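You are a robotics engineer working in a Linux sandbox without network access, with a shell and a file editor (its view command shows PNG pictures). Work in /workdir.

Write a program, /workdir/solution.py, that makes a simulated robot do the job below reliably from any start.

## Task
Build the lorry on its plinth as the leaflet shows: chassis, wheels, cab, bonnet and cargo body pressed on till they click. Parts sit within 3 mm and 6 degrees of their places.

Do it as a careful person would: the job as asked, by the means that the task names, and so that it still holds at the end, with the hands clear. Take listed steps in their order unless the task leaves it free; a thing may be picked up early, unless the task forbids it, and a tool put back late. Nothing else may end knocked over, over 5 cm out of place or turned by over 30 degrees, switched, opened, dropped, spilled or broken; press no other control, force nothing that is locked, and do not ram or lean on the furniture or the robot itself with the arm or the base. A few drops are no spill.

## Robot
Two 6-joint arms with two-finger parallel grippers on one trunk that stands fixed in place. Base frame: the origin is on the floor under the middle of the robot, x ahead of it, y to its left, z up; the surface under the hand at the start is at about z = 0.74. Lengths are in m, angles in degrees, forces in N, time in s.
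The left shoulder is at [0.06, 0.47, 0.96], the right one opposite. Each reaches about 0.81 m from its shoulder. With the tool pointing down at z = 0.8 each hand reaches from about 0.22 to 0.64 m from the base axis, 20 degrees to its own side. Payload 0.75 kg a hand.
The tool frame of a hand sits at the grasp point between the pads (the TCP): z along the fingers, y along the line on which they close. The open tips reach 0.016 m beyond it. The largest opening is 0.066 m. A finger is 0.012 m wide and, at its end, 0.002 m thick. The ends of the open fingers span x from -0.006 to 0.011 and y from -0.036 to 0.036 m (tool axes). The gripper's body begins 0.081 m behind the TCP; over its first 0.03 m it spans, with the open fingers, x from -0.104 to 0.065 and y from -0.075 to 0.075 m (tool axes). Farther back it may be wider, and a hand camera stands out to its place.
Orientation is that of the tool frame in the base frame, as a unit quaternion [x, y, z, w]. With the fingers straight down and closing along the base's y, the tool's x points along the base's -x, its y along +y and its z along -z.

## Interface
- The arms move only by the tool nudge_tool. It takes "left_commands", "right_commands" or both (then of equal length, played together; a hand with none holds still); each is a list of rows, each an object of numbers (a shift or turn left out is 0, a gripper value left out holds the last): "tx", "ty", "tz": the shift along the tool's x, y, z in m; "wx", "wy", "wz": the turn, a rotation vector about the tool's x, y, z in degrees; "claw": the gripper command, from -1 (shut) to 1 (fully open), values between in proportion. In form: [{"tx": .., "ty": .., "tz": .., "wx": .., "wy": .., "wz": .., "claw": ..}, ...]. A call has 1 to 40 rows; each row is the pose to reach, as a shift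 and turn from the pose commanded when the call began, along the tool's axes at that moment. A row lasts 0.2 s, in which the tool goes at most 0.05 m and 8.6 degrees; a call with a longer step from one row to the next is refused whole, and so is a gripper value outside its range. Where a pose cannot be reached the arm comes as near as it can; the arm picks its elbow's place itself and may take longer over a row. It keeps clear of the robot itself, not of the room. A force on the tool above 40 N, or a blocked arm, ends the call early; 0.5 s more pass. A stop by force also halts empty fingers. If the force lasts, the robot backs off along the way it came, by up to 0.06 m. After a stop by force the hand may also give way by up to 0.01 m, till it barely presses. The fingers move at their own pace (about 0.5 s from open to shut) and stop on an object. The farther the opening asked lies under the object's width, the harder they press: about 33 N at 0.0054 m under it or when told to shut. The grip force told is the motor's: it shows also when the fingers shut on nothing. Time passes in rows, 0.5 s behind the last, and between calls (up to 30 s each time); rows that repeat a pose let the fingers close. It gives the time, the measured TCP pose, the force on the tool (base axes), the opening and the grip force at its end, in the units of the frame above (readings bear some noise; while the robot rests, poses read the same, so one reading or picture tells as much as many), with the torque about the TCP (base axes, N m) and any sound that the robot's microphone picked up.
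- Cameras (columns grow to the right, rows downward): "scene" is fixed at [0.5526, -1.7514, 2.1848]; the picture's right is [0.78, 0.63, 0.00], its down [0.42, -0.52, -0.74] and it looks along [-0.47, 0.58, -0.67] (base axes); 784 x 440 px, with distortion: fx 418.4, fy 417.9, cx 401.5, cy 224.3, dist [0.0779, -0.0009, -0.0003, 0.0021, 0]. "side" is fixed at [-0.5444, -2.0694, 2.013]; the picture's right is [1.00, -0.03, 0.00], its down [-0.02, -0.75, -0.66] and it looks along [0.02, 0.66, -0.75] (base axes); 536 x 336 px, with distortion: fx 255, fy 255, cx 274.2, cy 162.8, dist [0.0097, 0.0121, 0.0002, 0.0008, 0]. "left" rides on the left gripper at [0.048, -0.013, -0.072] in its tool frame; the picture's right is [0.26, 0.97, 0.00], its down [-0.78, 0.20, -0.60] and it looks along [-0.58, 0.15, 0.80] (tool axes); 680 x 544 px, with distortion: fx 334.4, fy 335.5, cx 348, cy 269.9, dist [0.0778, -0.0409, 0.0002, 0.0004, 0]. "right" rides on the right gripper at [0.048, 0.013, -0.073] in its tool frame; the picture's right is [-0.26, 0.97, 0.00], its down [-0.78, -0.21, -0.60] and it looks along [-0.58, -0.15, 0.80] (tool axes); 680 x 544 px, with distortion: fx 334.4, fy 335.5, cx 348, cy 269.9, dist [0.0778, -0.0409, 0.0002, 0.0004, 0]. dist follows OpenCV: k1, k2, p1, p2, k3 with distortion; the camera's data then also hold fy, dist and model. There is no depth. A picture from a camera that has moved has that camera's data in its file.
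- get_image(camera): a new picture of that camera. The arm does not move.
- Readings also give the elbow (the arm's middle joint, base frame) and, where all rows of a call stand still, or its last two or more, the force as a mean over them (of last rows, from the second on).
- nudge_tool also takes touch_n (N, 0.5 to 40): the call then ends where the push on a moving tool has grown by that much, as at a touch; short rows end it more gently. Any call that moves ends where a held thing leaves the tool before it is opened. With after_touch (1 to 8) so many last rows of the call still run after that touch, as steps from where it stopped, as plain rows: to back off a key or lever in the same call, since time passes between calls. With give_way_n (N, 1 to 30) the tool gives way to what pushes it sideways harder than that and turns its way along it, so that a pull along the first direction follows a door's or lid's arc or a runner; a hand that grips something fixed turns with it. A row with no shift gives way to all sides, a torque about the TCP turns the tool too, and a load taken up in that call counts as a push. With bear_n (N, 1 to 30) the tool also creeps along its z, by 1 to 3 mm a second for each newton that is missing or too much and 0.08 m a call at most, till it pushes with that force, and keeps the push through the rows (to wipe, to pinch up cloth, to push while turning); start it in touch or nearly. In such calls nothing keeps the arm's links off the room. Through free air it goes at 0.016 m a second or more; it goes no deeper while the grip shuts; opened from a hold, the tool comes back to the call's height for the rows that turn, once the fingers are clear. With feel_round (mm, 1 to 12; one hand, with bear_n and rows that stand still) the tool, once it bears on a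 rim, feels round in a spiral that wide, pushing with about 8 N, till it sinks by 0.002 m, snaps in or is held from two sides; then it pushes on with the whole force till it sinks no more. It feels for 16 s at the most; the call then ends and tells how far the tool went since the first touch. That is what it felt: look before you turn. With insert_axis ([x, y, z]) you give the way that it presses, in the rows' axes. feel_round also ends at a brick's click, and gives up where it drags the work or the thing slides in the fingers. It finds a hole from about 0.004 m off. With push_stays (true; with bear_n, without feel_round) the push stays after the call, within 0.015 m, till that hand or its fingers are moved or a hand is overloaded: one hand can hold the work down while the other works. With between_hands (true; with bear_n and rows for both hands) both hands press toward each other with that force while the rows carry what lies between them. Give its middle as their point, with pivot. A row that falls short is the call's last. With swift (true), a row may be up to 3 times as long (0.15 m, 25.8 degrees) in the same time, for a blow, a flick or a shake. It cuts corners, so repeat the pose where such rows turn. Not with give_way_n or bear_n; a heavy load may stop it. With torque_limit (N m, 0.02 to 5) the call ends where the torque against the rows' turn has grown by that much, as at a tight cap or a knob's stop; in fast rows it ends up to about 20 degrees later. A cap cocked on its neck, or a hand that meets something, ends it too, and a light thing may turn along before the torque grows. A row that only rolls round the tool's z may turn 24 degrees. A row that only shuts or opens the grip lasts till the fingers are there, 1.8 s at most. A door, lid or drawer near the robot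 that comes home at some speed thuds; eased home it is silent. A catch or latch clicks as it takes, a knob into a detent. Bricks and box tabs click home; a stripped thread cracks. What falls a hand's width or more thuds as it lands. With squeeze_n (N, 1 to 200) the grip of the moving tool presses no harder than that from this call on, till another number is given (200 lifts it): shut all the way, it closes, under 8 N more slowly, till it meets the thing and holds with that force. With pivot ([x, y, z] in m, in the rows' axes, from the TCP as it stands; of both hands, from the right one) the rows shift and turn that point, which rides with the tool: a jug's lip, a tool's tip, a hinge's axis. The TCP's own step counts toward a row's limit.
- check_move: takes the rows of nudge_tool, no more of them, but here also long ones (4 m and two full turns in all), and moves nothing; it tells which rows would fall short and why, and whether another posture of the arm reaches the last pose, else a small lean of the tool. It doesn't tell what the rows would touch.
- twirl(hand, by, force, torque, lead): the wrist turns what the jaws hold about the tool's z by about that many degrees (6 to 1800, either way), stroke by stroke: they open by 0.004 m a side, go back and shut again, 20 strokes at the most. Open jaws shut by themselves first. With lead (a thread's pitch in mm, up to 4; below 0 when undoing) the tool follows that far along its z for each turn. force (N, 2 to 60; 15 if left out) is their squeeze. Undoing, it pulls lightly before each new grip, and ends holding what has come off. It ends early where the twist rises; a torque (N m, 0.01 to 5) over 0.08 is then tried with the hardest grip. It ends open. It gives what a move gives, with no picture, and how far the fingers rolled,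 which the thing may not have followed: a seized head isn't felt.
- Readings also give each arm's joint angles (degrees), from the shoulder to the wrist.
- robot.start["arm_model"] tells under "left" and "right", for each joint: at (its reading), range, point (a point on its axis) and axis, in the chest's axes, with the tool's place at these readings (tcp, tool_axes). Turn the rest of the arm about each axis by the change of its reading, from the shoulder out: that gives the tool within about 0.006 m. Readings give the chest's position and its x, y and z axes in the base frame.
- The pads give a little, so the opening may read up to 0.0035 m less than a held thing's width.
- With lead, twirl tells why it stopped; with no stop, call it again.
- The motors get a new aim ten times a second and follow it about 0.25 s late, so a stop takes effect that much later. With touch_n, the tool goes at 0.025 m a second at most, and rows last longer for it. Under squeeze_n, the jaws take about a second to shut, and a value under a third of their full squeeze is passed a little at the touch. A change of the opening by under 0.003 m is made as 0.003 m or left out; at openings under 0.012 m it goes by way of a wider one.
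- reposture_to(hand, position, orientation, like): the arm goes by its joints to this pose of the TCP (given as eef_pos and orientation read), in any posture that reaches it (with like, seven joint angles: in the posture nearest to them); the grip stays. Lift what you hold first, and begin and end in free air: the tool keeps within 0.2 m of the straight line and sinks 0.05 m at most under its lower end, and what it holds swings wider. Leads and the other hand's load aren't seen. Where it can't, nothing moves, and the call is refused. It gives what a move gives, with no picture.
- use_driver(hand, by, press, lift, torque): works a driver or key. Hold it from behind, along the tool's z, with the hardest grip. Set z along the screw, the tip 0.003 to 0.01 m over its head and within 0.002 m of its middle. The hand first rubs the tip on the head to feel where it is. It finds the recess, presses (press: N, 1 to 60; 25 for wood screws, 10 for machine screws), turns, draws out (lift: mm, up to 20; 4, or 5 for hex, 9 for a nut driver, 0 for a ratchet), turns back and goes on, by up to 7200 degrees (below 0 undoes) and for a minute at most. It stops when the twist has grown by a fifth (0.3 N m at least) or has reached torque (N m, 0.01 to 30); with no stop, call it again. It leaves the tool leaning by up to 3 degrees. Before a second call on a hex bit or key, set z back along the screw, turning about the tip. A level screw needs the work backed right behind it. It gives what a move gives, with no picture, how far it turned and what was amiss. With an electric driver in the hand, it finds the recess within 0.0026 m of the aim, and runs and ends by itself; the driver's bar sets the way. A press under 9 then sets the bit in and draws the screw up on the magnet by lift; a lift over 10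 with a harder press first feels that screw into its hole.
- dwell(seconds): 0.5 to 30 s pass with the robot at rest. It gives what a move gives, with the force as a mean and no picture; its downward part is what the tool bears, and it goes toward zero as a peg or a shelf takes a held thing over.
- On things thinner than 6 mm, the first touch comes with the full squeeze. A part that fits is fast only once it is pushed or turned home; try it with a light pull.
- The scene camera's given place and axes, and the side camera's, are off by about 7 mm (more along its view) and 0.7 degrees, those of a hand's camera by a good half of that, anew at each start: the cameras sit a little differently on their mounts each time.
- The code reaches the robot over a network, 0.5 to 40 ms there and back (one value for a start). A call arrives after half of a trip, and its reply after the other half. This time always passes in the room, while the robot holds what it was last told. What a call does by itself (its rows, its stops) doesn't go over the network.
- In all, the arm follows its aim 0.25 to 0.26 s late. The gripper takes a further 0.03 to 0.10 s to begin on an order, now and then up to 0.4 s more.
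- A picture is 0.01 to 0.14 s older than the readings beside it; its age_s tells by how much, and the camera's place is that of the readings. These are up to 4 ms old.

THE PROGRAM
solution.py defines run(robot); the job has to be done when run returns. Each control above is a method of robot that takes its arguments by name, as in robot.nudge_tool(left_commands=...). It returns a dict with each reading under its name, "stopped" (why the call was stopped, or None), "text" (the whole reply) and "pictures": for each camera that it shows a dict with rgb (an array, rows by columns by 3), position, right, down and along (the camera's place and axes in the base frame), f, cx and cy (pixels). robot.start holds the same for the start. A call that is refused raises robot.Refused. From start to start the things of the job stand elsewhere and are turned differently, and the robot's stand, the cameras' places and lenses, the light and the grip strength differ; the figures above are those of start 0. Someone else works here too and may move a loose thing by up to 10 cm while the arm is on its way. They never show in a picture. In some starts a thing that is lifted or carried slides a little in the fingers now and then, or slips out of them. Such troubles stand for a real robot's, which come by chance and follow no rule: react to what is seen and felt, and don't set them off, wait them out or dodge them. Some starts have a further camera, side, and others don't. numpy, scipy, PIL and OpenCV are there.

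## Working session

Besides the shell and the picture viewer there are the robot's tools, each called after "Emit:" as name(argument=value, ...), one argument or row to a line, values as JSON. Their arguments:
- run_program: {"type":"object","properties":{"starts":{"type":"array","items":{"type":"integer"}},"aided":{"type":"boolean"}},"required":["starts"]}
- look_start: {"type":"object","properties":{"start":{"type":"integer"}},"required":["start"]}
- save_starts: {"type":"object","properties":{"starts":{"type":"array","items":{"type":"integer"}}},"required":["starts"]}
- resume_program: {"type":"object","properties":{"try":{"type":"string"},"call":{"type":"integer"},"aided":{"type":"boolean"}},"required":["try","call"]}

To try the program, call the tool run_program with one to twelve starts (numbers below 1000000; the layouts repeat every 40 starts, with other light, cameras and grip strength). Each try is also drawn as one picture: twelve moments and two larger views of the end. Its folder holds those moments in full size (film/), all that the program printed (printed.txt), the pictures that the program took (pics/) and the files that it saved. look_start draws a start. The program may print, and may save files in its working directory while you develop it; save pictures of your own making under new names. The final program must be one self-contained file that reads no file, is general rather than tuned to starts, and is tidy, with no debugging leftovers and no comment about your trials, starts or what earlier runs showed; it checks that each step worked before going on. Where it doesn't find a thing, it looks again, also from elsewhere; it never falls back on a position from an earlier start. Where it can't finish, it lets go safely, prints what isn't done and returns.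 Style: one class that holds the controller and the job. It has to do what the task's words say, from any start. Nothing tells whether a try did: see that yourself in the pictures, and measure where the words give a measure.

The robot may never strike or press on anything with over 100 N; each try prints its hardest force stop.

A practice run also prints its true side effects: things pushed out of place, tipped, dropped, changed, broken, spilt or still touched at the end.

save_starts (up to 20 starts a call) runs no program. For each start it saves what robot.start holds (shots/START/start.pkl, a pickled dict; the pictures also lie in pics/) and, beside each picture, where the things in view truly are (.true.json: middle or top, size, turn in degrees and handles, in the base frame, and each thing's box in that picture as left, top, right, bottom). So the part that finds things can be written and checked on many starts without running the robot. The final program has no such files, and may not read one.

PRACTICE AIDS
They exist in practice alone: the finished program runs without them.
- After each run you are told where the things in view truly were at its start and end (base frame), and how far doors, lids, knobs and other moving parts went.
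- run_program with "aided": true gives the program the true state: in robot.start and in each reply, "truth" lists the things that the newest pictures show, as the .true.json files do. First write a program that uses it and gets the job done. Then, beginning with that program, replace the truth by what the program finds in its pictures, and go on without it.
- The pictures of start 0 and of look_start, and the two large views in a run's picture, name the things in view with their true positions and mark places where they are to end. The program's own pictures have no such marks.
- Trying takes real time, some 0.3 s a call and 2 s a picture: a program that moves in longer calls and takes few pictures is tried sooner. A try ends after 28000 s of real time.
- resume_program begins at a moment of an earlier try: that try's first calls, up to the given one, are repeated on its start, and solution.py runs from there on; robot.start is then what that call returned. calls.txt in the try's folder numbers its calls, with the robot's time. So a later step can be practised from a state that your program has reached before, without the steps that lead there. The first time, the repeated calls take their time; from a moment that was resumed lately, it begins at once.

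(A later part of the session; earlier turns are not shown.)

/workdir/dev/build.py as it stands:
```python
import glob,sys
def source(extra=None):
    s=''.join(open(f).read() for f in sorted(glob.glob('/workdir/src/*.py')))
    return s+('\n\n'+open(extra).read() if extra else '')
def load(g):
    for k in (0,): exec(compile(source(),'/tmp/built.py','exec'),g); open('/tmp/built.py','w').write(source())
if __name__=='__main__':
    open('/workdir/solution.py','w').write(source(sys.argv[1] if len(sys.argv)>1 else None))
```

```bash
cd /workdir && sed -n 1,345p src/i_job.py
```

```text
    # ------------------------------------------------------------ pressing and sliding

    def touch(self, arm, T, normal, opening=0.0):
        """Brings the fingertips to just before a surface, where T would touch it."""
        self.open_freely(arm, opening)
        self.travel(arm, self.joints(arm, pose(normal * 0.006 + Z * LIFT) @ T))
        before = self.where(self.plinth)
        self.observe([arm], WIDE_FIT)
        T = self.where(self.plinth) @ inverse(before) @ T
        self.settle(arm, pose(normal * 0.005) @ T, 0.001)
        self.observe([arm])
        self.settle(arm, pose(normal * 0.001) @ T, 0.001)

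    def withdraw(self, arm, normal):
        self.relax(arm)
        self.follow(arm, self.line(arm, pose(normal * 0.005) @ self.tool(arm)), 0.3, learn=False)
        self.back_off(arm)

    def best_poke(self, arms, points, normal):
        """The handiest arm and pose to press on one of some (point, cost) pairs; None if there is none."""
        options = [(cost + extra, arm, T) for arm in arms for point, extra in points
                   for cost, T in [self.fingertip_pose(arm, point, normal)] if np.isfinite(cost)]
        return min(options, key=lambda option: option[0])[1:] if options else None

    def poise(self, arms, points, normal):
        """Brings the handiest of some arms to touch one of some (point, cost) pairs; returns that arm."""
        arm, T = self.best_poke(arms, points, normal) or self.fail('no way to press')
        self.touch(arm, T, normal)
        return arm

    def bracing(self, index):
        """Where the chassis, or else the plinth, can be held down so that a wheel's push shifts neither."""
        wheel = np.array(STEPS[index][1]) / 1000
        spots = [(apply(self.where(self.parts[0]), (x, 0, 0.024)), x, 0) for x in (-0.118, -0.065, 0.028, 0.08, 0.104)]
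        spots += [(apply(self.plinth.T, (x, -0.058 * np.sign(wheel[1]), 0.0117)), x, 2.5)
                  for x in (-0.14, -0.055, -0.025, 0.005, 0.04, 0.135)]
        return [(point, cost + 20 * abs(x - wheel[0])) for point, x, cost in spots]

    def loose(self):
        return [part for part in self.parts if part.found and part.parent is None]

    def riders(self, slab):
        """A slab with all that stands on it."""
        return [slab] + [part for part in self.parts if self.rides(part, slab)] + [
            part for part in self.loose()
            if (np.abs(apply(inverse(slab.T), self.middle(part))[:2]) < slab.form.high[:2]).all()]

    def blockers(self, slab, goal):
        """The loose parts that a slab would run into on its way to a pose; None if anything else is in that way."""
        form, riders = slab.form, self.riders(slab)
        rim = form.points[(form.solid == 0) & (form.points[:, 2] < 0.001) & (form.lottery < 0.2)] + Z * 0.005
        way = np.array([slab.T @ step(gap(slab.T, goal) * share) for share in np.linspace(0, 1, 6)])

        def blocks(items):
            gaps = clearance(items, way, rim, 0.0, 0.013)
            return gaps.min() < gaps[0] - 0.003

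        if blocks([self.platform] + self.items(riders + self.loose())):
            return None
        return [part for part in self.loose() if part not in riders and blocks([(part.form, part.T)])]

    def clear_way(self, slab, goal):
        """Sets aside the loose parts that lie in a slab's way."""
        for body in self.blockers(slab, goal) or ():
            if not body.sure:
                self.locate(body)
            starts = self.both_ratings(body, body.T, Z * LIFT, PICK_PLAY)
            grasp = self.best_grasp(body, starts, starts)
            if np.isfinite(grasp.cost):
                self.take(body, grasp, Z * LIFT)
                self.set_aside(grasp.arm)
            else:
                self.dislodge(body)
                self.locate(body)

    def slide(self, slab, goal, hands, onset=((0.5, 0), (1, 0.5))):
        """Slides a slab to a pose with hands that hold or touch it: (arm, tool pose in its axes, steady force) each.

        The onset gives the shares of that force and of the drag with which the hands begin."""
        start, motion, riders = slab.T, gap(slab.T, goal), self.riders(slab)
        shares = np.linspace(0, 1, int(np.linalg.norm(motion[:3]) / 0.005) + 4)
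        way = start @ np.array([step(motion * share) for share in shares])
        drag = unit(goal[:3, 3] - start[:3, 3]) * DRAGS[slab is self.plinth] / len(hands)
        slab.sure, slab.slid = False, True
        try:
            for poses, (press, pull) in zip((way[:1], way[:1], way[1:], way[-1:]), (*onset, (1, 1), (0.5, 0.3))):
                self.drive([(arm, self.track(arm, self.joints(arm, poses @ hold), 9, force * press + drag * pull)[0])
                            for arm, hold, force in hands])
        finally:
            moved = np.mean([gap(start, self.tool(arm) @ inverse(hold)) for arm, hold, _ in hands], 0)
            for body in riders:
                if body.parent is None:
                    body.T = start @ step(moved * [1, 1, 0, 0, 0, 1]) @ inverse(start) @ body.T
            self.note('slid', gap(goal, slab.T))  # dev

    def shove(self, mat, goal):
        """Slides a mat to a pose, held by its edges between the fingertips of both hands."""
        self.clear_way(mat, goal)
        self.make_way(None)
        riders, half, best = self.riders(mat), mat.form.highs[0], (np.inf, None)
        normals = [mat.T[:3, 1] * arm.side for arm in self.arms]
        for x in (0, 0.03, -0.03, -0.06, 0.06, -0.1, -0.14):
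            if x * x / half[1] < best[0] - 2.5:
                costs, tools = zip(*[self.fingertip_pose(
                    arm, apply(mat.T, (x, half[1] * arm.side, half[2] * 0.58)), normal, riders, goal @ inverse(mat.T))
                    for arm, normal in zip(self.arms, normals)])
                best = min(best, (sum(costs) + x * x / half[1], tools), key=lambda option: option[0])
        holds = [inverse(mat.T) @ T for T in best[1] or self.fail('no way to take hold of the ' + mat.kind)]
        for arm, hold, normal in zip(self.arms, holds, normals):
            self.touch(arm, mat.T @ hold, normal)
        self.slide(mat, goal, [(arm, hold, -normal * SQUEEZE) for arm, hold, normal in zip(self.arms, holds, normals)])
        for arm, normal in zip(self.arms, normals):
            self.withdraw(arm, normal)
        self.make_way(None)
        self.find_slab(mat, riders)

    def tow(self, goal):
        """Drags the plinth to a pose by the middle of its chassis, bearing down a little lest that spring off."""
        plinth, chassis, ends = self.plinth, self.parts[0], []
        self.clear_way(plinth, goal)
        for plinth.T in (goal, plinth.T):
            ends.append(self.both_ratings(chassis, self.where(chassis), Z * LIFT, PICK_PLAY))
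        grasp = self.best_grasp(chassis, *ends)
        arm = grasp.arm if np.isfinite(grasp.cost) else self.fail('no way to tow the plinth')
        self.note(f'tow {arm.name} {grasp.cost:.1f}', gap(plinth.T, goal))  # dev
        self.make_way(arm)
        self.shake(plinth, *SLIDE / 5)
        self.clasp(chassis, grasp)
        try:
            self.slide(plinth, goal, [(arm, inverse(plinth.T) @ self.tool(arm), -Z * BEARING)])
            self.relax(arm, -Z * BEARING / 2)
        finally:
            self.release(arm, chassis)
        self.find_slab(plinth)
        self.note('found', gap(goal, plinth.T))  # dev
        self.press_again()

    def push_back(self):
        """Pushes the plinth toward where it came from, with the open fingertips against the lorry's bumper."""
        plinth, motion = self.plinth, gap(self.plinth.T, self.plinth.home)
        veer = np.clip(motion[5], -motion[0], motion[0])
        aside = np.clip(motion[1], *motion[0] * (veer / 2 + np.array([-SIDEWAYS, SIDEWAYS])))
        goal, normal = plinth.T @ step(np.array([motion[0], aside, 0, 0, 0, veer])), -plinth.T[:3, 0]
        self.clear_way(plinth, goal)
        tools = np.array([self.where(self.parts[0]) @ pose(BUMPER, turn(Y, -lean) @ turn(X, 180)) @ pose(-FINGER_EDGE)
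                          for lean in (4, 9, 14)])
        ends, before = (tools, goal @ inverse(plinth.T) @ tools), pose(normal * 0.006) @ tools
        costs = np.array([np.maximum(*[self.awkwardness(arm, end, Z * LIFT) for end in ends])
                          - 300 * self.room(arm, self.joints(arm, before), PUSHING_WIDTH, self.obstacles())
                          for arm in self.arms])
        if np.isinf(costs).all():
            self.fail('no way to push the plinth')
        a, k = np.unravel_index(costs.argmin(), costs.shape)
        arm, hold = self.arms[a], inverse(plinth.T) @ tools[k]
        self.note(f'push back {arm.name} {np.round(costs, 1).tolist()}', gap(plinth.T, goal))  # dev
        self.make_way(arm)
        self.touch(arm, plinth.T @ hold, normal, PUSHING_WIDTH)
        self.slide(plinth, goal, [(arm, hold, -Z * BEARING)], ((0, 0.6), (0.4, 0.9)))
        self.withdraw(arm, normal)
        self.find_slab(plinth)
        self.note('found', gap(goal, plinth.T))  # dev

    def push_aside(self):
        """Pushes the plinth sideways toward where it came from, with a fingertip against its edge."""
        plinth, aside = self.plinth, gap(self.plinth.T, self.plinth.home)[1]
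        arm = self.left if aside < 0 else self.right
        goal, normal = plinth.T @ pose(Y * aside * 0.6), plinth.T[:3, 1] * arm.side
        self.clear_way(plinth, goal)
        self.make_way(None)
        edge = apply(plinth.T, plinth.form.highs[0] * [0, arm.side, 0.55])
        cost, T = self.fingertip_pose(arm, edge, normal, self.riders(plinth), goal @ inverse(plinth.T))
        hold = inverse(plinth.T) @ T if np.isfinite(cost) else self.fail('no way to push the plinth')
        self.note(f'push aside {arm.name} {cost:.1f}', gap(plinth.T, goal))  # dev
        self.touch(arm, T, normal)
        self.slide(plinth, goal, [(arm, hold, 0 * Z)])
        self.withdraw(arm, normal)
        self.find_slab(plinth)
        self.note('found', gap(goal, plinth.T))  # dev

    def find_slab(self, slab, riders=()):
        """Finds the plinth or a mat again after it has moved, and takes the loose things on it along."""
        arm, start, loose = self.free_arm(slab.T[:3, 3]), slab.T, [body for body in riders[1:] if body.parent is None]
        for body in loose:
            body.hidden = True
        slab.sure = False
        for along, turned in SPOT_VIEWS:
            if not self.face(arm, slab.T[:3, 3], sights_along(np.array(along) * [1, arm.side, 1], 0.36), turned):
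                continue
            if slab.sure:
                self.observe([arm], WIDE_FIT)
                break
            self.doubt(slab, (15, 15, 0.1), (0.02, 0.02, 5))
            views = self.observe([arm], WIDEST_FIT)
            if slab.score < GOOD_FIT:
                slab.T = self.match_slab(views[0], slab, PAINTS[slab.form.paints[0]], start[:3, 3], 0.12)
                self.doubt(slab, (15, 15, 0.1), (0.02, 0.02, 5))
                self.observe([arm], WIDEST_FIT, [slab])
            slab.sure = slab.score > GOOD_FIT - 0.05
        for body in loose:
            body.T, body.hidden = slab.T @ inverse(start) @ body.T, False
            self.doubt(body, (2, 2, 1), (1, 1, 3))
        self.park(arm)

    # ------------------------------------------------------------ handling parts

    def carrier(self, index):
        return self.parts[CARRIERS[index]] if index else self.plinth

    def place(self, index):
        """Where a part belongs, reckoned from the body that carries it."""
        nominal = [pose(np.array(place) / 1000, turn(X, angle)) for _, place, angle, _ in STEPS] + [np.eye(4)]
        return self.where(self.carrier(index)) @ inverse(nominal[CARRIERS[index]]) @ nominal[index]

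    def misfit(self, index):
        """How far a part is from its place: sideways, in height and in degrees."""
        body = self.parts[index]
        place, middle = self.place(index), pose(centre(body.form))
        errors = np.array([gap(place @ twin @ middle, self.where(body) @ middle) for twin in body.form.grasps.twins])
        errors[:, 5] *= body.kind not in ROUND
        error = errors[np.linalg.norm(errors[:, 3:], axis=1).argmin()]
        return np.linalg.norm(error[:2]), error[2], np.degrees(np.linalg.norm(error[3:]))

    def widest(self, arm, body, T, width, play):
        """The widest opening, up to some play, with which the fingers clear all but a part on their way to T."""
        q, others = self.joints(arm, T @ pose(np.outer([0, 0.012, 0.025, HOVER], -Z))), self.limbs(self.other(arm))
        shares = np.array([1, 0.7, 0.5, 0.35, 0.2])
        openings = [opening_for(width, play * share) for share in shares]
        gaps = np.array([self.room(arm, q, opening, self.obstacles([body] if share < 0.6 else []) + others).min()
                         for share, opening in zip(shares, openings)])
        return openings[np.argmax(gaps > np.minimum(0.001 + 0.001 * shares, gaps.max() - 0.0002))]

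    def make_way(self, worker):
        """Parks the arms, but for the one that is about to work."""
        for arm in self.arms:
            if arm is not worker or arm.adrift:
                self.park(arm)

    def clasp(self, body, grasp):
        """Closes a hand on a part that lies somewhere, is fitted or is held out by the other hand."""
        arm, body.T, giver = grasp.arm, body.T @ grasp.start, self.other(grasp.arm)
        sink = Z * 0.001 * (np.ptp(np.vstack(body.form.corners) @ body.T[2, :3]) < 0.008 and not giver.held)

        def target(back):
            return pose(-sink) @ self.where(body) @ grasp.tool @ pose(-Z * back)

        self.open_freely(arm, self.widest(arm, body, pose(sink) @ target(0), grasp.width, 0.012))
        self.travel(arm, self.joints(arm, target(HOVER)))
        if giver.held:
            self.fade(arm, 60)
            self.observe([giver, arm], WIDEST_FIT)
        elif not body.fitted:
            self.doubt(body, (3, 3, 1), (2, 2, 4))
        for back, schedule, least in ((0.02, WIDE_FIT, 0.27), (0, FINE_FIT, 0.24), (0, FINE_FIT, 0.12)):
            expected, body.score = self.middle(body), 0.35
            self.observe([arm] + [giver] * bool(giver.held), schedule)
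            if body.score < least or np.linalg.norm(self.middle(body) - expected) > 0.012:
                body.found = body.sure = bool(giver.held) or body.fitted
                self.plinth.sure &= not body.fitted
                self.fail('the ' + body.kind + ' is not where it was')
            if not self.settle(arm, target(back), 0.0015):
                body.sure = False
                self.fail('the fingers cannot get at the ' + body.kind)
        self.open_to(arm, 0)
        if abs(arm.width - grasp.width + 0.0012) > min(0.004, 0.55 * grasp.width):
            body.sure = False
            self.open_to(arm, opening_for(grasp.width, 0.004))
            self.fail('the fingers missed the ' + body.kind)
        arm.grip = grasp.width

    def seize(self, body, grasp):
        self.clasp(body, grasp)
        self.attach(body, grasp.arm)
        body.T = inverse(grasp.tool @ inverse(step(gap(inverse(body.T), grasp.tool) * [1, 0, 1, 0, 1, 0])))

    def take(self, body, grasp, lift):
        """Picks a part up, and makes grasps like this one dearer in case it has to be picked up again."""
        arm, lay = grasp.arm, body.parent is None
        self.make_way(arm)
        alike = np.linalg.norm(body.form.grasps.tools - grasp.tool, axis=(1, 2)) < 0.45
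        body.shunned, body.clicked, body.refused = body.shunned + 0.7 * alike, False, False
        self.seize(body, grasp)
        start, body.home = self.tool(arm), self.where(body) if lay else body.home
        try:
            self.follow(arm, self.line(arm, pose(lift) @ start), 0.4)
        finally:
            if self.has_slipped(arm):
                self.put_back(arm, start, -unit(lift))
                self.fail('the ' + body.kind + ' has slipped in the fingers')

    @staticmethod
    def has_slipped(arm):
        return arm.width < max(arm.grip - 0.005, 0.3 * arm.grip)

    def put_back(self, arm, start, way):
        """Lowers whatever still hangs in the fingers along the way that it came, and lets it go once it stands."""
        body, T = arm.held, start @ arm.held.T
        self.relax(arm)
        if arm.width > SHUT:
            arm.grip = arm.width
            self.creep(arm, start, PINCH_POINT, way, 0)
            self.release(arm, body)
        self.attach(body, None)
        body.T, body.found, body.sure = T, False, False

    def release(self, arm, body):
        self.open_to(arm, self.widest(arm, body, self.tool(arm), arm.grip, 0.006))
        self.follow(arm, self.line(arm, self.tool(arm) @ pose(-Z * HOVER)), 0.4)

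    def hand_over(self, body, grasp):
        """Passes a part to the other hand, which takes it by the given grasp."""
        giver = self.other(grasp.arm)
        cost, T = self.meeting(body, giver, inverse(body.T), grasp.start @ grasp.tool)
        self.travel(giver, self.joints(giver, T) if np.isfinite(cost) else self.fail('the hands cannot meet'))
        self.inspect([giver])
        second = (grasp.start @ grasp.tool)[None]
        if np.isinf(self.crowding(inverse(body.T), giver.grip - 0.002, second, np.array([grasp.width - 0.002]))):
            self.fail('the ' + body.kind + ' sits badly in the fingers')
        self.seize(body, grasp)
        self.doubt(body, (1, 0.2, 1), 2)
        self.release(giver, body)
        self.inspect([grasp.arm, giver])
        self.park(giver)

    def inspect(self, eyes, share=1.0):
        """Looks how the part sits in the first of some hands after it may have slipped, and where the plinth is."""
        arm, body = eyes[0], eyes[0].held
        if self.has_slipped(arm):
            self.fail('the ' + body.kind + ' has slipped in the fingers')
        self.shake(body, *SLIP * share / 4)
        self.shake(self.plinth, *SLIDE * share / 10)
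        self.fade(arm, 10 * share)
        self.observe(eyes, WIDE_FIT, [body, self.plinth])

    def check_grip(self, arm, poses):
        """Makes sure that the hand can take these poses."""
        q = self.joints(arm, np.array(poses))
        if joint_room(q).min() < -3 or self.room(arm, q, arm.width, self.obstacles([arm.held])).min() < -0.0025:
            self.fail('the ' + arm.held.kind + ' sits badly in the fingers')

    def let_go(self, eyes, parent):
        body = eyes[0].held
        self.attach(body, parent)
        self.release(eyes[0], body)
        self.doubt(body, 1.5, 2)
```

```bash
cd /workdir && sed -n 345,730p src/i_job.py
```

```text
        self.doubt(body, 1.5, 2)
        self.observe(eyes, FINE_FIT, [body])

    def set_down(self, arm, stop):
        body = arm.held

        def target(level):
            return pose(Z * level) @ stop @ inverse(body.T)

        self.travel(arm, self.joints(arm, target(0.025)))
        self.inspect([arm])
        self.check_grip(arm, [target(0)])
        self.settle(arm, target(0.004), 0.0015)
        self.creep(arm, target(0), apply(body.T, centre(body.form)), -Z, 0)
        self.let_go([arm], None)
        body.sure = body.score > 0.4

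    def set_aside(self, arm):
        """Puts the held part on the table, as nearly on one of its sides as the present grasp allows.

        A wheel that stood upright rather goes back to its cradle, where it cannot roll away."""
        body, form = arm.held, arm.held.form
        turns = self.pokes @ body.T[:3, :3]
        ups = np.array([R[2] @ twin[:3, :3] for R, _ in form.rests for twin in form.grasps.twins])
        heights = -(turns[:, 2] @ (np.vstack(form.corners) - centre(form)).T).min(1)
        stops = [pose(spot + np.outer(heights, Z), turns) @ pose(-centre(form)) for spot in self.free_spots(body)]
        stops = np.concatenate([body.home[None]] + stops)
        costs = self.awkwardness(arm, stops @ inverse(body.T), Z * LIFT)
        costs[0] += -30 if body.kind == 'wheel' and abs(body.home[2, 2]) < 0.3 else 30
        costs -= 60 * (stops[:, 2, :3] @ ups.T).max(1) + stops[:, 2, 2]
        order = np.argsort(costs)[:min(np.isfinite(costs).sum(), 400)]
        stops = stops[order] if len(order) else self.fail('no place to put the ' + body.kind)
        tools, opening = stops @ inverse(body.T), opening_for(arm.grip, 0.002)
        gaps = [self.room(arm, self.joints(arm, tools @ pose(-Z * back)), opening, self.obstacles([body]))
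                for back in (0, 0.02, HOVER)]
        self.set_down(arm, stops[np.minimum(np.min(gaps, 0), 0.001).argmax()])
        body.sure = False

    # ------------------------------------------------------------ the job

    def aim(self, index, arm, twin, level):
        """The tool's pose with the held part so far above its place, and in the middle of any passage there."""
        _, pegs, *shift = np.array(PASSAGES.get(index, (0,) * 4)) / 1000
        offset = np.r_[np.multiply(shift, level > pegs + 0.0041), level]
        return self.place(index) @ pose(offset) @ twin @ inverse(arm.held.T)

    def height(self, index):
        return apply(inverse(self.place(index)), self.where(self.parts[index])[:3, 3])[2]

    def hover(self, index, arm, twin):
        """Brings the held part over its place, wherever the plinth now is; returns the arms that watch it."""
        for _ in range(2):
            tool = self.aim(index, arm, twin, STEPS[index][3] / 1000 + 0.015)
            hovers = self.joints(arm, pose(np.outer([0, 0.01, 0.025, 0.045, 0.06], Z)) @ tool)
            gaps = self.room(arm, hovers, arm.width, self.obstacles([arm.held]), 0.006, arm.held)
            self.travel(arm, hovers[np.argmax(gaps - (joint_room(hovers) < -2))])
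            self.inspect([arm])
            eyes = self.watch(arm, self.carrier(index), self.aim(index, arm, twin, 0))
            self.inspect(eyes, 0.5)
            if self.plinth.score > 0.35:
                return eyes
            self.find_slab(self.plinth)
        self.fail('the plinth is not where it was')

    def line_up(self, index, eyes, twin, level):
        """Brings the held part to just above a level over its place."""
        arm, within = eyes[0], 0.001 if level == STEPS[index][3] / 1000 else 0.002
        self.check_grip(arm, [self.aim(index, arm, twin, level * share) for share in (0, 0.5, 1)])
        free = self.settle(arm, self.aim(index, arm, twin, level + 0.004), within)
        self.observe(eyes, FINE_FIT, [arm.held] if arm.held.score > 0.3 else [])
        self.note('before', gap(self.place(index) @ twin, self.where(arm.held)))  # dev
        if not free or arm.held.score < 0.17:
            self.fail('the ' + arm.held.kind + ' has caught on something')
        self.settle(arm, self.aim(index, arm, twin, level + 0.004), within + 0.0005)

    def lower(self, index, eyes, twin):
        """Takes the held part down any passage and then onto its pegs or into its slot, or till it clicks."""
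        arm, body, snaps = eyes[0], self.parts[index], self.snaps
        depth, slack = STEPS[index][3] / 1000, 0.002 * (index in CLICKS)
        end, pegs, *shift = np.array(PASSAGES.get(index, (0, STEPS[index][3]))) / 1000
        stages = [(depth, end, (0.004,) * 3), (pegs, slack, (0.0025, 0.0035, max(pegs - slack - 0.003, 0.0035)))]
        for top, level, tolerances in stages[not end:]:
            for go, tolerance in enumerate(tolerances):
                if go or top == depth or any(shift):
                    self.line_up(index, eyes, twin, top)
                up = self.place(index)[:3, 2]
                self.creep(arm, self.aim(index, arm, twin, level), body.T[:3, 3], -up, top - level)
                self.inspect(eyes, 0.5)
                self.note('crept', gap(self.place(index) @ twin, self.where(body)))  # dev
                body.clicked = index in CLICKS and self.snaps > snaps
                if body.clicked:
                    return
                if self.height(index) < level + tolerance:
                    break
                back = pose(up * (top + 0.006 - self.height(index)))
                self.follow(arm, self.line(arm, back @ self.tool(arm)), 0.2, learn=False)
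                self.inspect(eyes)
            else:
                self.fail('the ' + body.kind + ' does not go down')
        if slack and self.misfit(index)[2] > 4:
            self.follow(arm, self.line(arm, self.aim(index, arm, twin, self.height(index))), 0.2, learn=False)

    def press_points(self, index):
        """Where a fingertip can press a part home now, each with a cost that changes from one press to the next."""
        points = apply(self.where(self.parts[index]), np.array(CLICKS[index]) / 1000)
        points = points[clearance(self.items(), pose(points), np.zeros((1, 3)), 0.0, 0.01) < 0.003]
        return list(zip(points, np.roll(2 * np.arange(len(points)), self.parts[index].presses)))

    def press_home(self, index, eyes=()):
        """Presses a part on till it clicks: in the grip of the first of some hands, or else with a fingertip."""
        body, up, helper = self.parts[index], self.place(index)[:3, 2], None
        if eyes:
            arm, point = eyes[0], body.T[:3, 3]
        else:
            points, body.presses = self.press_points(index), body.presses + 1
            self.make_way(None)
            arm, point = self.poise([arm for arm in self.arms if arm.side * up[1] > -0.5], points, up), TIP
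        if index in ROAD_WHEELS:
            helper, eyes = self.poise([self.other(arm)], self.bracing(index), Z), eyes[:1]
            self.push(helper, unit(0.25 * up - Z), TIP, BRACE_FORCES)
        snaps = self.snaps
        self.push(arm, -up, point, CLICK_FORCES[:-1 if helper else -2] if eyes else CLICK_FORCES)
        body.clicked |= self.snaps > snaps
        if eyes:
            self.relax(arm, -up * 4)
            self.inspect(eyes)
            self.let_go(eyes, self.carrier(index))
        else:
            self.withdraw(arm, up)
            self.shake(body, 1, 1)
            self.shake(self.plinth, *SLIDE / 5)
            self.observe([arm], WIDE_FIT, [self.plinth])
        body.clicked |= self.snaps > snaps
        if helper:
            self.withdraw(helper, Z)
            self.park(helper)

    def press_again(self):
        """Presses clicked parts on again while one was heard to spring off, those nearest the fingers then first.

        A cab that is too full for a fingertip waits till it can be pressed by its roof."""
        def distance(index):
            points = apply(inverse(self.plinth.T) @ self.where(self.parts[index]), self.parts[index].form.points)
            return cKDTree(points).query(self.sprung)[0].min()

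        def all_home():
            return self.snaps - self.pops >= len(clicked)

        clicked = [index for index in CLICKS if self.parts[index].clicked]
        suspects = [] if all_home() else sorted(clicked, key=distance)
        suspects = [index for index in suspects if self.parts[index].kind != 'wheel' or distance(index) < 0.035]
        if suspects[:1] == [CAB] and not self.parts[ROOF].fitted:
            self.make_way(None)
            if not self.best_poke(self.arms, self.press_points(CAB), Z):
                return
        for index in suspects * 2:
            if not all_home():  # dev
                self.note(f'again {index}')  # dev
            self.persist(lambda: self.press_home(index), all_home, 1)
        self.undone += [] if all_home() else ['pressing home a part that sprang off']
        self.pops = self.snaps - len(clicked)

    def insert(self, index, grasp):
        arm, body = grasp.arm, self.parts[index]
        eyes = self.hover(index, arm, grasp.end)
        self.lower(index, eyes, grasp.end)
        central = np.linalg.norm(apply(inverse(body.T), PINCH_POINT)[:2]) < 0.012
        if central and index in CLICKS and not body.clicked and (
                index not in ROAD_WHEELS or self.best_poke([self.other(arm)], self.bracing(index), Z)):
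            self.press_home(index, eyes)
        else:
            self.let_go(eyes, self.carrier(index))

    def seated(self, index, slack=0.0):
        aside, height, angle = self.misfit(index)
        return self.parts[index].score > 0.25 and aside < 0.0022 and abs(height) < 0.002 + slack and angle < 4.5

    def confirm(self, index):
        """Checks a part that was let go at its place, from more sides if it looks wrong, and gets its click."""
        body, slack = self.parts[index], 0.004 * (index in CLICKS)
        for attempt in range(3):
            self.press_again()
            if not body.clicked and not self.seated(index, slack):
                if self.plinth.score < GOOD_FIT:
                    self.find_slab(self.plinth)
                self.doubt(body, 3, 5)
                self.look_round(self.middle(body), 0.2)
            if attempt == 2 or not slack or body.clicked or not self.seated(index, slack):
                break
            body.refused = body.presses > 1
            self.press_home(index)
        self.note(f'result {np.round(np.array(self.misfit(index)) * [1e3, 1e3, 1], 1)} score {body.score:.2f} click {body.clicked}')  # dev
        if not body.clicked and not self.seated(index, -slack / 4):
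            body.found = body.sure = body.score > 0.35
            body.refused = body.found
            self.fail('the ' + body.kind + ' is not seated')
        body.T, body.fitted = inverse(self.where(body.parent)) @ self.place(index), True
        self.doubt(body, 0.4, (0.6, 0.6, 1))

    def station(self, index):
        """Where to tow the plinth before a step, so that it is in reach but well on the table; None if it may stay."""
        def stretch(T):
            return np.linalg.norm(apply(T, X * 0.085)[:2] - [0.06, 0.47])

        here, home, (limit, overhang) = self.plinth.T, self.plinth.home, TOWS.get(index, (0, 0))
        if index not in TOWS or stretch(here) < limit and here[0, 3] > NEAREST_STATION - 0.01:
            return None
        x = max(self.table[1][0, 3] - overhang, NEAREST_STATION)
        stations = [pose((x, home[1, 3] + aside, TABLE), turn(Z, yaw))
                    for aside in np.arange(-3, 9) * 0.005 for yaw in (-4, 0, 4)
                    if np.hypot(max(x - home[0, 3], 0), abs(aside) - SIDEWAYS * max(home[0, 3] - x, 0)) < 0.028]
        stations.sort(key=lambda T: max(stretch(T), limit - 0.015) + abs(T[1, 3] - home[1, 3]) / 10 + abs(T[1, 0]) / 20)
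        ways = [(len(parts), k) for k, T in enumerate(stations) if (parts := self.blockers(self.plinth, T)) is not None]
        station = stations[min(ways)[1]] if ways else here
        return station if np.linalg.norm(apply(station, X * 0.085) - apply(here, X * 0.085)) > 0.008 else None

    def draw_mat(self, parts):
        """Draws the right mat nearer if one of these parts lies on it out of reach; tells whether it did."""
        mat = self.mats[1]

        def reach(body, shift):
            grasps = body.form.grasps
            tools = pose(shift) @ body.T @ grasps.twins @ grasps.tools[:, None]
            return min((self.awkwardness(arm, tools, Z * LIFT).min(1) + grasps.costs).min() for arm in self.arms)

        parts = [body for body in self.riders(mat)[1:] if body in parts]
        for shift in np.outer([0, 0.04, 0.06, 0.08], -X):
            parts = [body for body in parts if reach(body, shift) > AWKWARD - 1]
            if not parts:
                break
        goal = pose(shift) @ mat.T
        if shift.any() and goal[0, 3] > mat.home[0, 3] - 0.1 and self.blockers(mat, goal) is not None:
            self.shove(mat, goal)
            return True
        return False

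    def dislodge(self, body):
        """Pushes a part that no hand can grasp to where it lies more freely."""
        T, middle, options = self.where(body), self.middle(body), []
        points, others = apply(T, body.form.points[body.form.lottery < 0.25]), self.obstacles([body])
        middle[2] = min(middle[2], points[:, 2].min() + 0.008)
        for way in about(Z, np.arange(0, 360, 30)) @ X:
            point = middle + way * (cast([(body.form, T)], middle - way * 0.2, way[None]).t[0] - 0.2)
            gaps = clearance(others, pose(np.outer(np.arange(7), way) / 100 + Z * 0.004), points, 0.0, 0.002)
            for count in (3, 6):
                shift = pose(way * count / 100)
                goal = apply(shift, middle)
                clear = gaps[:count + 1].min() > gaps[0] - 0.002 and goal[0] > self.table[1][0, 3] - 0.17
                if clear and np.isfinite(point).all():
                    ratings = self.both_ratings(body, shift @ T, Z * LIFT, PICK_PLAY)
                    remoteness = 10 + 20 * np.hypot(goal[0] - 0.35, abs(goal[1]) - 0.3)
                    options.append((min(remoteness, *[rating.costs.min() for rating in ratings]), point, way, shift))
        for _, point, way, shift in sorted(options, key=lambda option: option[0]):
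            for arm in self.arms[::1 if point[1] > 0 else -1]:
                cost, tool = self.fingertip_pose(arm, point, -way, [body], shift)
                if np.isfinite(cost):
                    self.make_way(arm)
                    self.touch(arm, tool, -way)
                    body.T, body.found, body.sure = shift @ body.T, False, False
                    self.follow(arm, self.line(arm, shift @ self.tool(arm)), 0.2, learn=False)
                    return self.withdraw(arm, -way)
        self.fail('no way to grasp the ' + body.kind)

    def fit(self, index):
        """One go at a step: it ends with the part fitted, or lying better for the next go."""
        body = self.parts[index]
        if not self.plinth.sure or self.plinth.score < 0.2:
            self.find_slab(self.plinth)
        for mat in self.mats:
            if mat.seen > 200 and mat.score < 0.2:
                self.find_slab(mat, self.riders(mat))
        for part in self.loose():
            if part.score < 0.12:
                part.found = part.sure = False
                self.locate(part)
        if not body.sure:
            self.locate(body)
        if self.seated(index, 0.004 * (index in CLICKS)) and not body.refused:
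            self.attach(body, self.carrier(index))
            return self.confirm(index)
        goal = self.place(index)
        out = goal[:3, 2] * (STEPS[index][3] / 1000 + 0.015)
        aside, height, _ = self.misfit(index)
        lift = out if aside < 0.008 and abs(height) < np.linalg.norm(out) else Z * LIFT
        starts = self.both_ratings(body, self.where(body), lift, PICK_PLAY)
        ends = self.both_ratings(body, goal, out, DROP_PLAY)
        grasp = self.plan(body, starts, ends)
        self.note(f'plan {grasp.arm.name} {grasp.cost:.1f} regrasp {grasp.stop is not None} hands {bool(grasp.onward) + bool(grasp.onward and grasp.onward.onward)}', gap(np.eye(4), grasp.tool))  # dev
        if not np.isfinite(grasp.cost):
            body.sure = False
            if all(np.isinf(rating.costs).all() for rating in ends):
                self.fail('the place of the ' + body.kind + ' is out of reach')
            return self.draw_mat([body]) or self.dislodge(body)
        self.take(body, grasp, lift)
        while grasp.onward:
            grasp = grasp.onward
            self.hand_over(body, grasp)
        if grasp.stop is not None:
            return self.set_down(grasp.arm, grasp.stop @ grasp.end)
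        self.insert(index, grasp)
        self.confirm(index)

    def disengage(self, arm):
        """Frees a hand whose part is on its pegs or axle: lets go if that is down, or else draws it straight off."""
        index = self.parts.index(arm.held)
        aside, height, angle = self.misfit(index)
        if aside < 0.003 and abs(height) < 0.003 and angle < 5:
            self.let_go([arm], self.carrier(index))
        elif aside < 0.008 and -0.003 < height < 0.016:
            out = pose(self.place(index)[:3, 2] * (0.019 - height))
            self.follow(arm, self.line(arm, out @ self.tool(arm)), 0.2, learn=False)

    def recover(self):
        """After a setback: frees the hands, puts down what they hold and takes them out of the way."""
        self.read(self.robot.dwell(seconds=1.0))
        for arm in self.arms:
            if arm.held and arm.width < SHUT:
                arm.held.found = arm.held.sure = False
                self.attach(arm.held, None)
            arm.grip = min(arm.grip, arm.width + 0.001)
            if np.abs(arm.q - PARK).max() > 4:
                with suppress(RuntimeError):
                    self.relax(arm)
                    if arm.held:
                        self.disengage(arm)
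                    self.back_off(arm)
        for arm in sorted(self.arms, key=lambda arm: bool(arm.held)):
            if arm.held:
                self.make_way(arm)
                self.set_aside(arm)
            self.park(arm)

    def attempt(self, action):
        """Tells whether an action went without a setback."""
        try:
            action()
        except (RuntimeError, ValueError, self.robot.Refused) as setback:
            self.setback(setback)  # dev
            print('Setback:', setback)
            return False
        return True

    def persist(self, action, done, goes):
        """Repeats an action, recovering from its setbacks, until it is done or the goes are used up."""
        for _ in range(goes):
            if done() or not (self.attempt(action) or any(self.attempt(self.recover) for _ in range(3))):
                break
        return done()

    def assemble(self):
        """Goes through the leaflet's steps for as long as they work."""
        self.persist(lambda: self.draw_mat(self.parts), lambda: self.mats[1].slid, 2)
        for index, body in enumerate(self.parts):
            if self.skips(index):  # dev
                continue  # dev
            self.tag = f'{index} {body.kind}'  # dev
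            self.persist(lambda: self.tow(self.station(index)), lambda: self.station(index) is None, 2)
            if not self.persist(lambda: self.fit(index), lambda: body.fitted, 8):
                break
        self.tag = 'end'  # dev

    def tidy_up(self):
        """Slides the plinth and the right mat back toward where they were."""
        def way_home(slab):
            return gap(slab.T, slab.home)[:2] * slab.slid

        def far_enough(slab):
            return way_home(slab)[0] < 0.012 or np.linalg.norm(way_home(slab)) < 0.03

        plinth, mat = self.plinth, self.mats[1]
        self.persist(self.push_back, lambda: far_enough(plinth), 3)
        self.persist(self.push_aside, lambda: abs(way_home(plinth)[1]) < 0.038, 2)
        self.persist(lambda: self.shove(mat, mat.home), lambda: far_enough(mat), 3)
        astray = [slab for slab in (plinth, mat) if np.linalg.norm(way_home(slab)) > 0.048]
        self.undone += ['putting back the ' + slab.kind for slab in astray]

    def build(self):
        """The whole job; prints what is left undone."""
        if not self.persist(self.survey, lambda: self.plinth and self.plinth.home is not None, 2):
            return print('Not done: the plinth and the parts were not found.')
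        self.assemble()
        self.undone += [f'step {index + 1} ({body.kind})' for index, body in enumerate(self.parts) if not body.fitted]
        self.tidy_up()
        self.press_again()
        self.persist(self.recover, lambda: False, 1)
        print('Not done: ' + ', '.join(self.undone) if self.undone else 'The lorry is built.')
```

```bash
cd /workdir && cat dev/harness.py; cat dev/mk.sh; cat dev/final.py; cat /tmp/last.py; df -h /workdir /tmp; free -m
```

```text
import pickle, time, traceback
np.set_printoptions(precision=1, suppress=True, linewidth=200)
LIMIT = 12
SUBSETS = {}
KNOWN = {0: [0.338, 0.436, 0.99, 0.289, -0.012, 1.015], 1: [0.318, 0.361, 1.042, 0.399, -0.593, 0.937], 2: [0.353, 0.457, 0.99, 0.287, 0.037, 0.95], 3: [0.296, 0.422, 1.044, 0.287, 0.032, 0.95], 4: [0.394, 0.38, 1.005, 0.287, -0.046, 1.061], 5: [0.332, 0.351, 1.034, 0.286, 0.044, 0.95], 6: [0.334, 0.299, 1.028, 0.354, -0.01, 0.984], 7: [0.36, 0.453, 1.079, 0.409, -0.558, 0.938], 8: [0.32, 0.417, 1.03, 0.403, -0.581, 0.94], 9: [0.319, 0.448, 1.01, 0.286, 0.045, 0.95], 10: [0.321, 0.36, 1.007, 0.289, 0.017, 0.951], 11: [0.359, 0.295, 1.022, 0.353, 0.004, 0.98], 12: [0.413, 0.41, 0.996, 0.406, -0.571, 0.941], 13: [0.381, 0.439, 1.038, 0.402, -0.585, 0.938], 14: [0.348, 0.454, 1.045, 0.401, -0.587, 0.937], 15: [0.458, 0.386, 0.984, 0.353, -0.032, 1.03], 16: [0.423, 0.389, 0.981, 0.396, -0.604, 0.987], 17: [0.381, 0.377, 1.025, 0.29, 0.007, 1.007], 18: [0.35, 0.328, 0.981, 0.29, -0.006, 1.003], 19: [0.35, 0.416, 1.077, 0.29, 0.005, 1.04], 20: [0.378, 0.359, 0.998, 0.29, -0.006, 1.056], 21: [0.348, 0.363, 1.007, 0.29, -0.016, 1.019], 22: [0.355, 0.449, 0.997, 0.287, 0.032, 0.95], 23: [0.371, 0.443, 0.976, 0.399, -0.594, 0.938], 24: [0.345, 0.346, 0.999, 0.396, -0.605, 0.975], 25: [0.371,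 0.443, 0.989, 0.29, 0.001, 0.999], 26: [0.393, 0.433, 1.038, 0.399, -0.592, 0.938], 27: [0.442, 0.385, 1.049, 0.29, 0.008, 1.037], 28: [0.396, 0.432, 1.023, 0.287, 0.035, 0.95], 29: [0.307, 0.331, 1.072, 0.289, 0.006, 0.951], 30: [0.358, 0.421, 1.019, 0.4, -0.592, 0.94], 31: [0.348, 0.471, 1.045, 0.289, 0.018, 0.95], 32: [0.368, 0.32, 1.018, 0.35, -0.056, 1.02], 33: [0.364, 0.316, 0.976, 0.399, -0.595, 0.981], 34: [0.334, 0.332, 1.02, 0.288, -0.028, 1.022], 35: [0.296, 0.345, 1.077, 0.394, -0.606, 0.942], 36: [0.444, 0.358, 1.024, 0.391, -0.616, 0.959], 37: [0.26, 0.4, 0.982, 0.41, -0.561, 0.962], 38: [0.401, 0.403, 1.036, 0.353, -0.028, 0.99], 39: [0.342, 0.346, 0.988, 0.29, 0.006, 1.049]}
class Logged:
    def __init__(s, robot, log): s.robot, s.log, s.start, s.Refused, s.n, s.t, s.calls, s.pictures, s.truth, s.last = robot, log, robot.start, robot.Refused, 0, 0, [], {}, {}, []
    def __getattr__(s, name):
        def call(**k):
            r = getattr(s.robot, name)(**k); s.n += 1
            if r.get('truth'): s.last = r['truth'] if isinstance(r['truth'], list) else next((v for v in r['truth'].values() if isinstance(v, list)), [])
            if name == 'get_image':
                s.pictures[k['camera']] = r['pictures'][k['camera']]
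                if 'heard' in r['text']: s.log('  #%d image %s' % (s.n, r['text']))
                return r
            s.t = r.get('time', s.t)
            hands = [h for h in ('left', 'right') if h + '_commands' in k or k.get('hand') == h]
            s.calls.append((s.n, name, k, {a: b for a, b in r.items() if a not in ('pictures', 'truth')}))
            if name == 'dwell' and 'heard' not in r['text']: return r
            if name == 'nudge_tool' and max(len(k.get(h + '_commands', [])) for h in hands) == 1 and 'heard' not in r['text'] and not r['stopped']: return r
            extra = [l for l in r['text'].splitlines() if not l.startswith(('time', 'left', 'right', 'chest'))]
            s.log('  #%d %s %s %s' % (s.n, name[:6], ' '.join('%s n%d %s F%s w%.1f g%.0f' % (h[0], len(k.get(h + '_commands', [])),
                  np.array([k[h + '_commands'][-1][a] * 1e3 for a in ('tx', 'ty', 'tz')]) if h + '_commands' in k else '', np.array(r[h + '_force']), r[h + '_gripper_width'] * 1e3, r[h + '_grip_force']) for h in hands),
                  {a: b for a, b in k.items() if a not in ('left_commands', 'right_commands', 'position', 'orientation', 'like', 'hand')} or '') + ' | '.join(extra))
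            return r
        return call
class Dev(LorryBuilder):
    def __init__(s, robot):
        s.file = open('log.txt', 'w'); s.k = 0; s.tag = 'survey'; s.store = open('views.pkl', 'wb'); s.servo = open('servo.pkl', 'wb')
        super().__init__(Logged(robot, s.write))
    def skips(s, index):
        p = np.r_[s.robot.start['left_eef_pos'], s.robot.start['right_eef_pos']]; k = min(KNOWN, key=lambda k: np.abs(p - KNOWN[k]).max())
        return index not in SUBSETS.get(k, range(20))
    def write(s, text): s.file.write(text + '\n'); s.file.flush()
    def note(s, text, v=None):
        s.write('%5.0f %s: %s %s' % (s.robot.t, s.tag, text, '' if v is None else '%s %s' % (v[:3] * 1e3, np.degrees(v[3:]))))
        if text.startswith(('before', 'crept', 'result')) and s.robot.last:
            out = []
            for b in (s.parts[int(s.tag.split()[0])], s.plinth):
                c = [x for x in s.robot.last if 'centre' in x and b.kind[:4].replace('tank', 'fuel') in x['name'].replace('cab roof', 'roof').replace('cab', 'cab ')]
                if c:
                    x = min(c, key=lambda x: np.linalg.norm(x['centre'] - s.middle(b))); out.append(((s.middle(b) - x['centre']) * 1e3, x.get('tilt')))
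            if len(out) == 2: s.write('        truth: est-true rel. plinth %s tilt %s (plinth %s)' % (out[0][0] - out[1][0], out[0][1], out[1][0]))
    def setback(s, e):
        s.setbacks = getattr(s, 'setbacks', 0) + 1
        s.note('SETBACK %r' % e); s.write(''.join(traceback.format_tb(e.__traceback__)[-4:]) if type(e) is not RuntimeError else '    at ' + '>'.join(f.name for f in traceback.extract_tb(e.__traceback__)))
        if s.setbacks >= LIMIT: raise SystemError('too many setbacks')
    def judge(s, body, fits, margin):
        super().judge(body, fits, margin)
        s.note('judge %s found %s sure %s at %s up %s | ' % (body.kind, body.found, body.sure, s.middle(body) * 1e3, np.round(body.T[2, :3] * 10)) + ' '.join('%.0f(c%.0f s%.2f n%d)' % (f.rating, f.colours, f.score, f.seen) for f in fits))
    def shove(s, slab, goal):
        s.note('shove ' + slab.kind, gap(slab.T, goal)); super().shove(slab, goal); s.note('shoved', gap(goal, slab.T))
    def snapshot(s):
        return dict(bodies=[(b.kind, b.T.copy(), b.found, None if b.parent is None else getattr(b.parent, 'name', None) or [x is b.parent for x in s.bodies].index(True)) for b in s.bodies],
                    cal=[a.calibration.copy() for a in s.arms], reply={k: v for k, v in s.reply.items() if k != 'pictures'}, cov=np.float32(s.covariance.diagonal()))
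    def trace(s, left, aside, load, keenness, stuck): s.traced.append((left * 1e3, np.linalg.norm(aside) * 1e3, load, keenness, stuck, *aside * 1e3))
    def creep(s, *a):
        s.traced = []
        try: super().creep(*a)
        finally:
            t = np.array(s.traced); pickle.dump((s.tag, s.robot.n, t), s.servo); s.servo.flush(); e = max(1, len(t) // 14)
            s.write('  creep e%.0f n%d (left/aside/press) ' % (a[-1] * 1e3, len(t)) + ' '.join('%.1f/%.1f/%.0f' % tuple(r[:3]) for r in t[::-1][::e][::-1]))
    def search(s, body, views):
        score, T = body.score, body.T; super().search(body, views); s.note('search %s from %.2f' % (body.kind, score), gap(T, body.T))
    def look(s, arms):
        views = super().look(arms)
        for view in views:
            s.k += 1; view.k = s.k; pic = dict(s.robot.pictures[view.arm.name]); pic['rgb'] = s.robot.n
            pickle.dump((view.arm.name, pic, s.snapshot(), s.tag), s.store); s.store.flush()
        return views
    def observe(s, arms, *a, **k):
        tools, held, plinth = [s.tool(arm) for arm in arms], arms[0].held, s.plinth.T; T = held and held.T
        views = super().observe(arms, *a, **k)
        for view in views:
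            items, owners = s.scene(view); im = np.ascontiguousarray((255 * np.clip(view.rgb / 255, 0, 1) ** 0.75).astype(np.uint8)[..., ::-1])
            e = outline(view, items, [i for i, o in enumerate(owners) if o is not None], 4.0)
            for (u, v), i in zip(e.uv, e.item): im[int(v + .5), int(u + .5)] = (0, 255, 255) if owners[i] is held else (255, 0, 255)
            cv2.putText(im, '%d %s' % (view.k, s.tag), (5, 535), 0, 0.7, (0, 255, 0), 2); cv2.imwrite('ov%03d.jpg' % view.k, im, [1, 85])
        mm = np.array([1e3] * 3 + [57.3] * 3)
        s.write('  look %s tool %s plinth %s ' % ([v.k for v in views], gap(tools[0], s.tool(arms[0]))[:3] * 1e3, (gap(plinth, s.plinth.T) * mm)[[0, 1, 5]])
                + ('hand %s ' % (gap(T @ inverse(T), held.T @ inverse(T)) * mm) if held else '') + ' '.join('%s:%.2f/%d' % (b.kind[:4], b.score, b.seen) for b in s.bodies if b.found and b.seen > 40 and (not b.fitted or b.score < 0.45)))
        return views
    def finish(s):
        pickle.dump(s.robot.calls, open('calls.pkl', 'wb'))
#!/bin/sh
# builds solution.py = src + harness + given test
cat /workdir/dev/harness.py "$1" > /tmp/t2.py && python3 /workdir/dev/build.py /tmp/t2.py && python3 -m py_compile /workdir/solution.py
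"""writes the final file: src without the dev lines, plus run()"""
import sys; sys.path.insert(0,'/workdir/dev')
from build import source
s=''.join(l for l in source().splitlines(True) if not l.rstrip().endswith('# dev'))+'\n\ndef run(robot):\n    LorryBuilder(robot).build()\n'
open(sys.argv[1] if len(sys.argv)>1 else '/workdir/solution.py','w').write(s); compile(s,'x','exec')
import cv2,glob,os,sys,numpy as np
ims=[]
for d in sys.argv[1:]:
    files=sorted((p for p in glob.glob(f'/workdir/runs/{d}/pics/*.png') if '/000_' not in p),key=lambda p:int(os.path.basename(p).split('_')[0]))
    k=-1
    im=cv2.imread(files[k]); im=(255*(im/255.)**0.75).astype(np.uint8); cv2.putText(im,d,(5,30),0,0.9,(0,255,0),2); ims.append(cv2.resize(im,(476,381),interpolation=cv2.INTER_AREA))
ims+=[ims[0]*0]*(-len(ims)%4)
cv2.imwrite('/tmp/last.png',np.vstack([np.hstack(ims[k:k+4]) for k in range(0,len(ims),4)]))
Filesystem      Size  Used Avail Use% Mounted on
/dev/vda        252G  3.6G   78G   5% /
/dev/vda        252G  3.6G   78G   5% /
               total        used        free      shared  buff/cache   available
Mem:            3984         296        3765          13          92        3688
Swap:              0           0           0
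```

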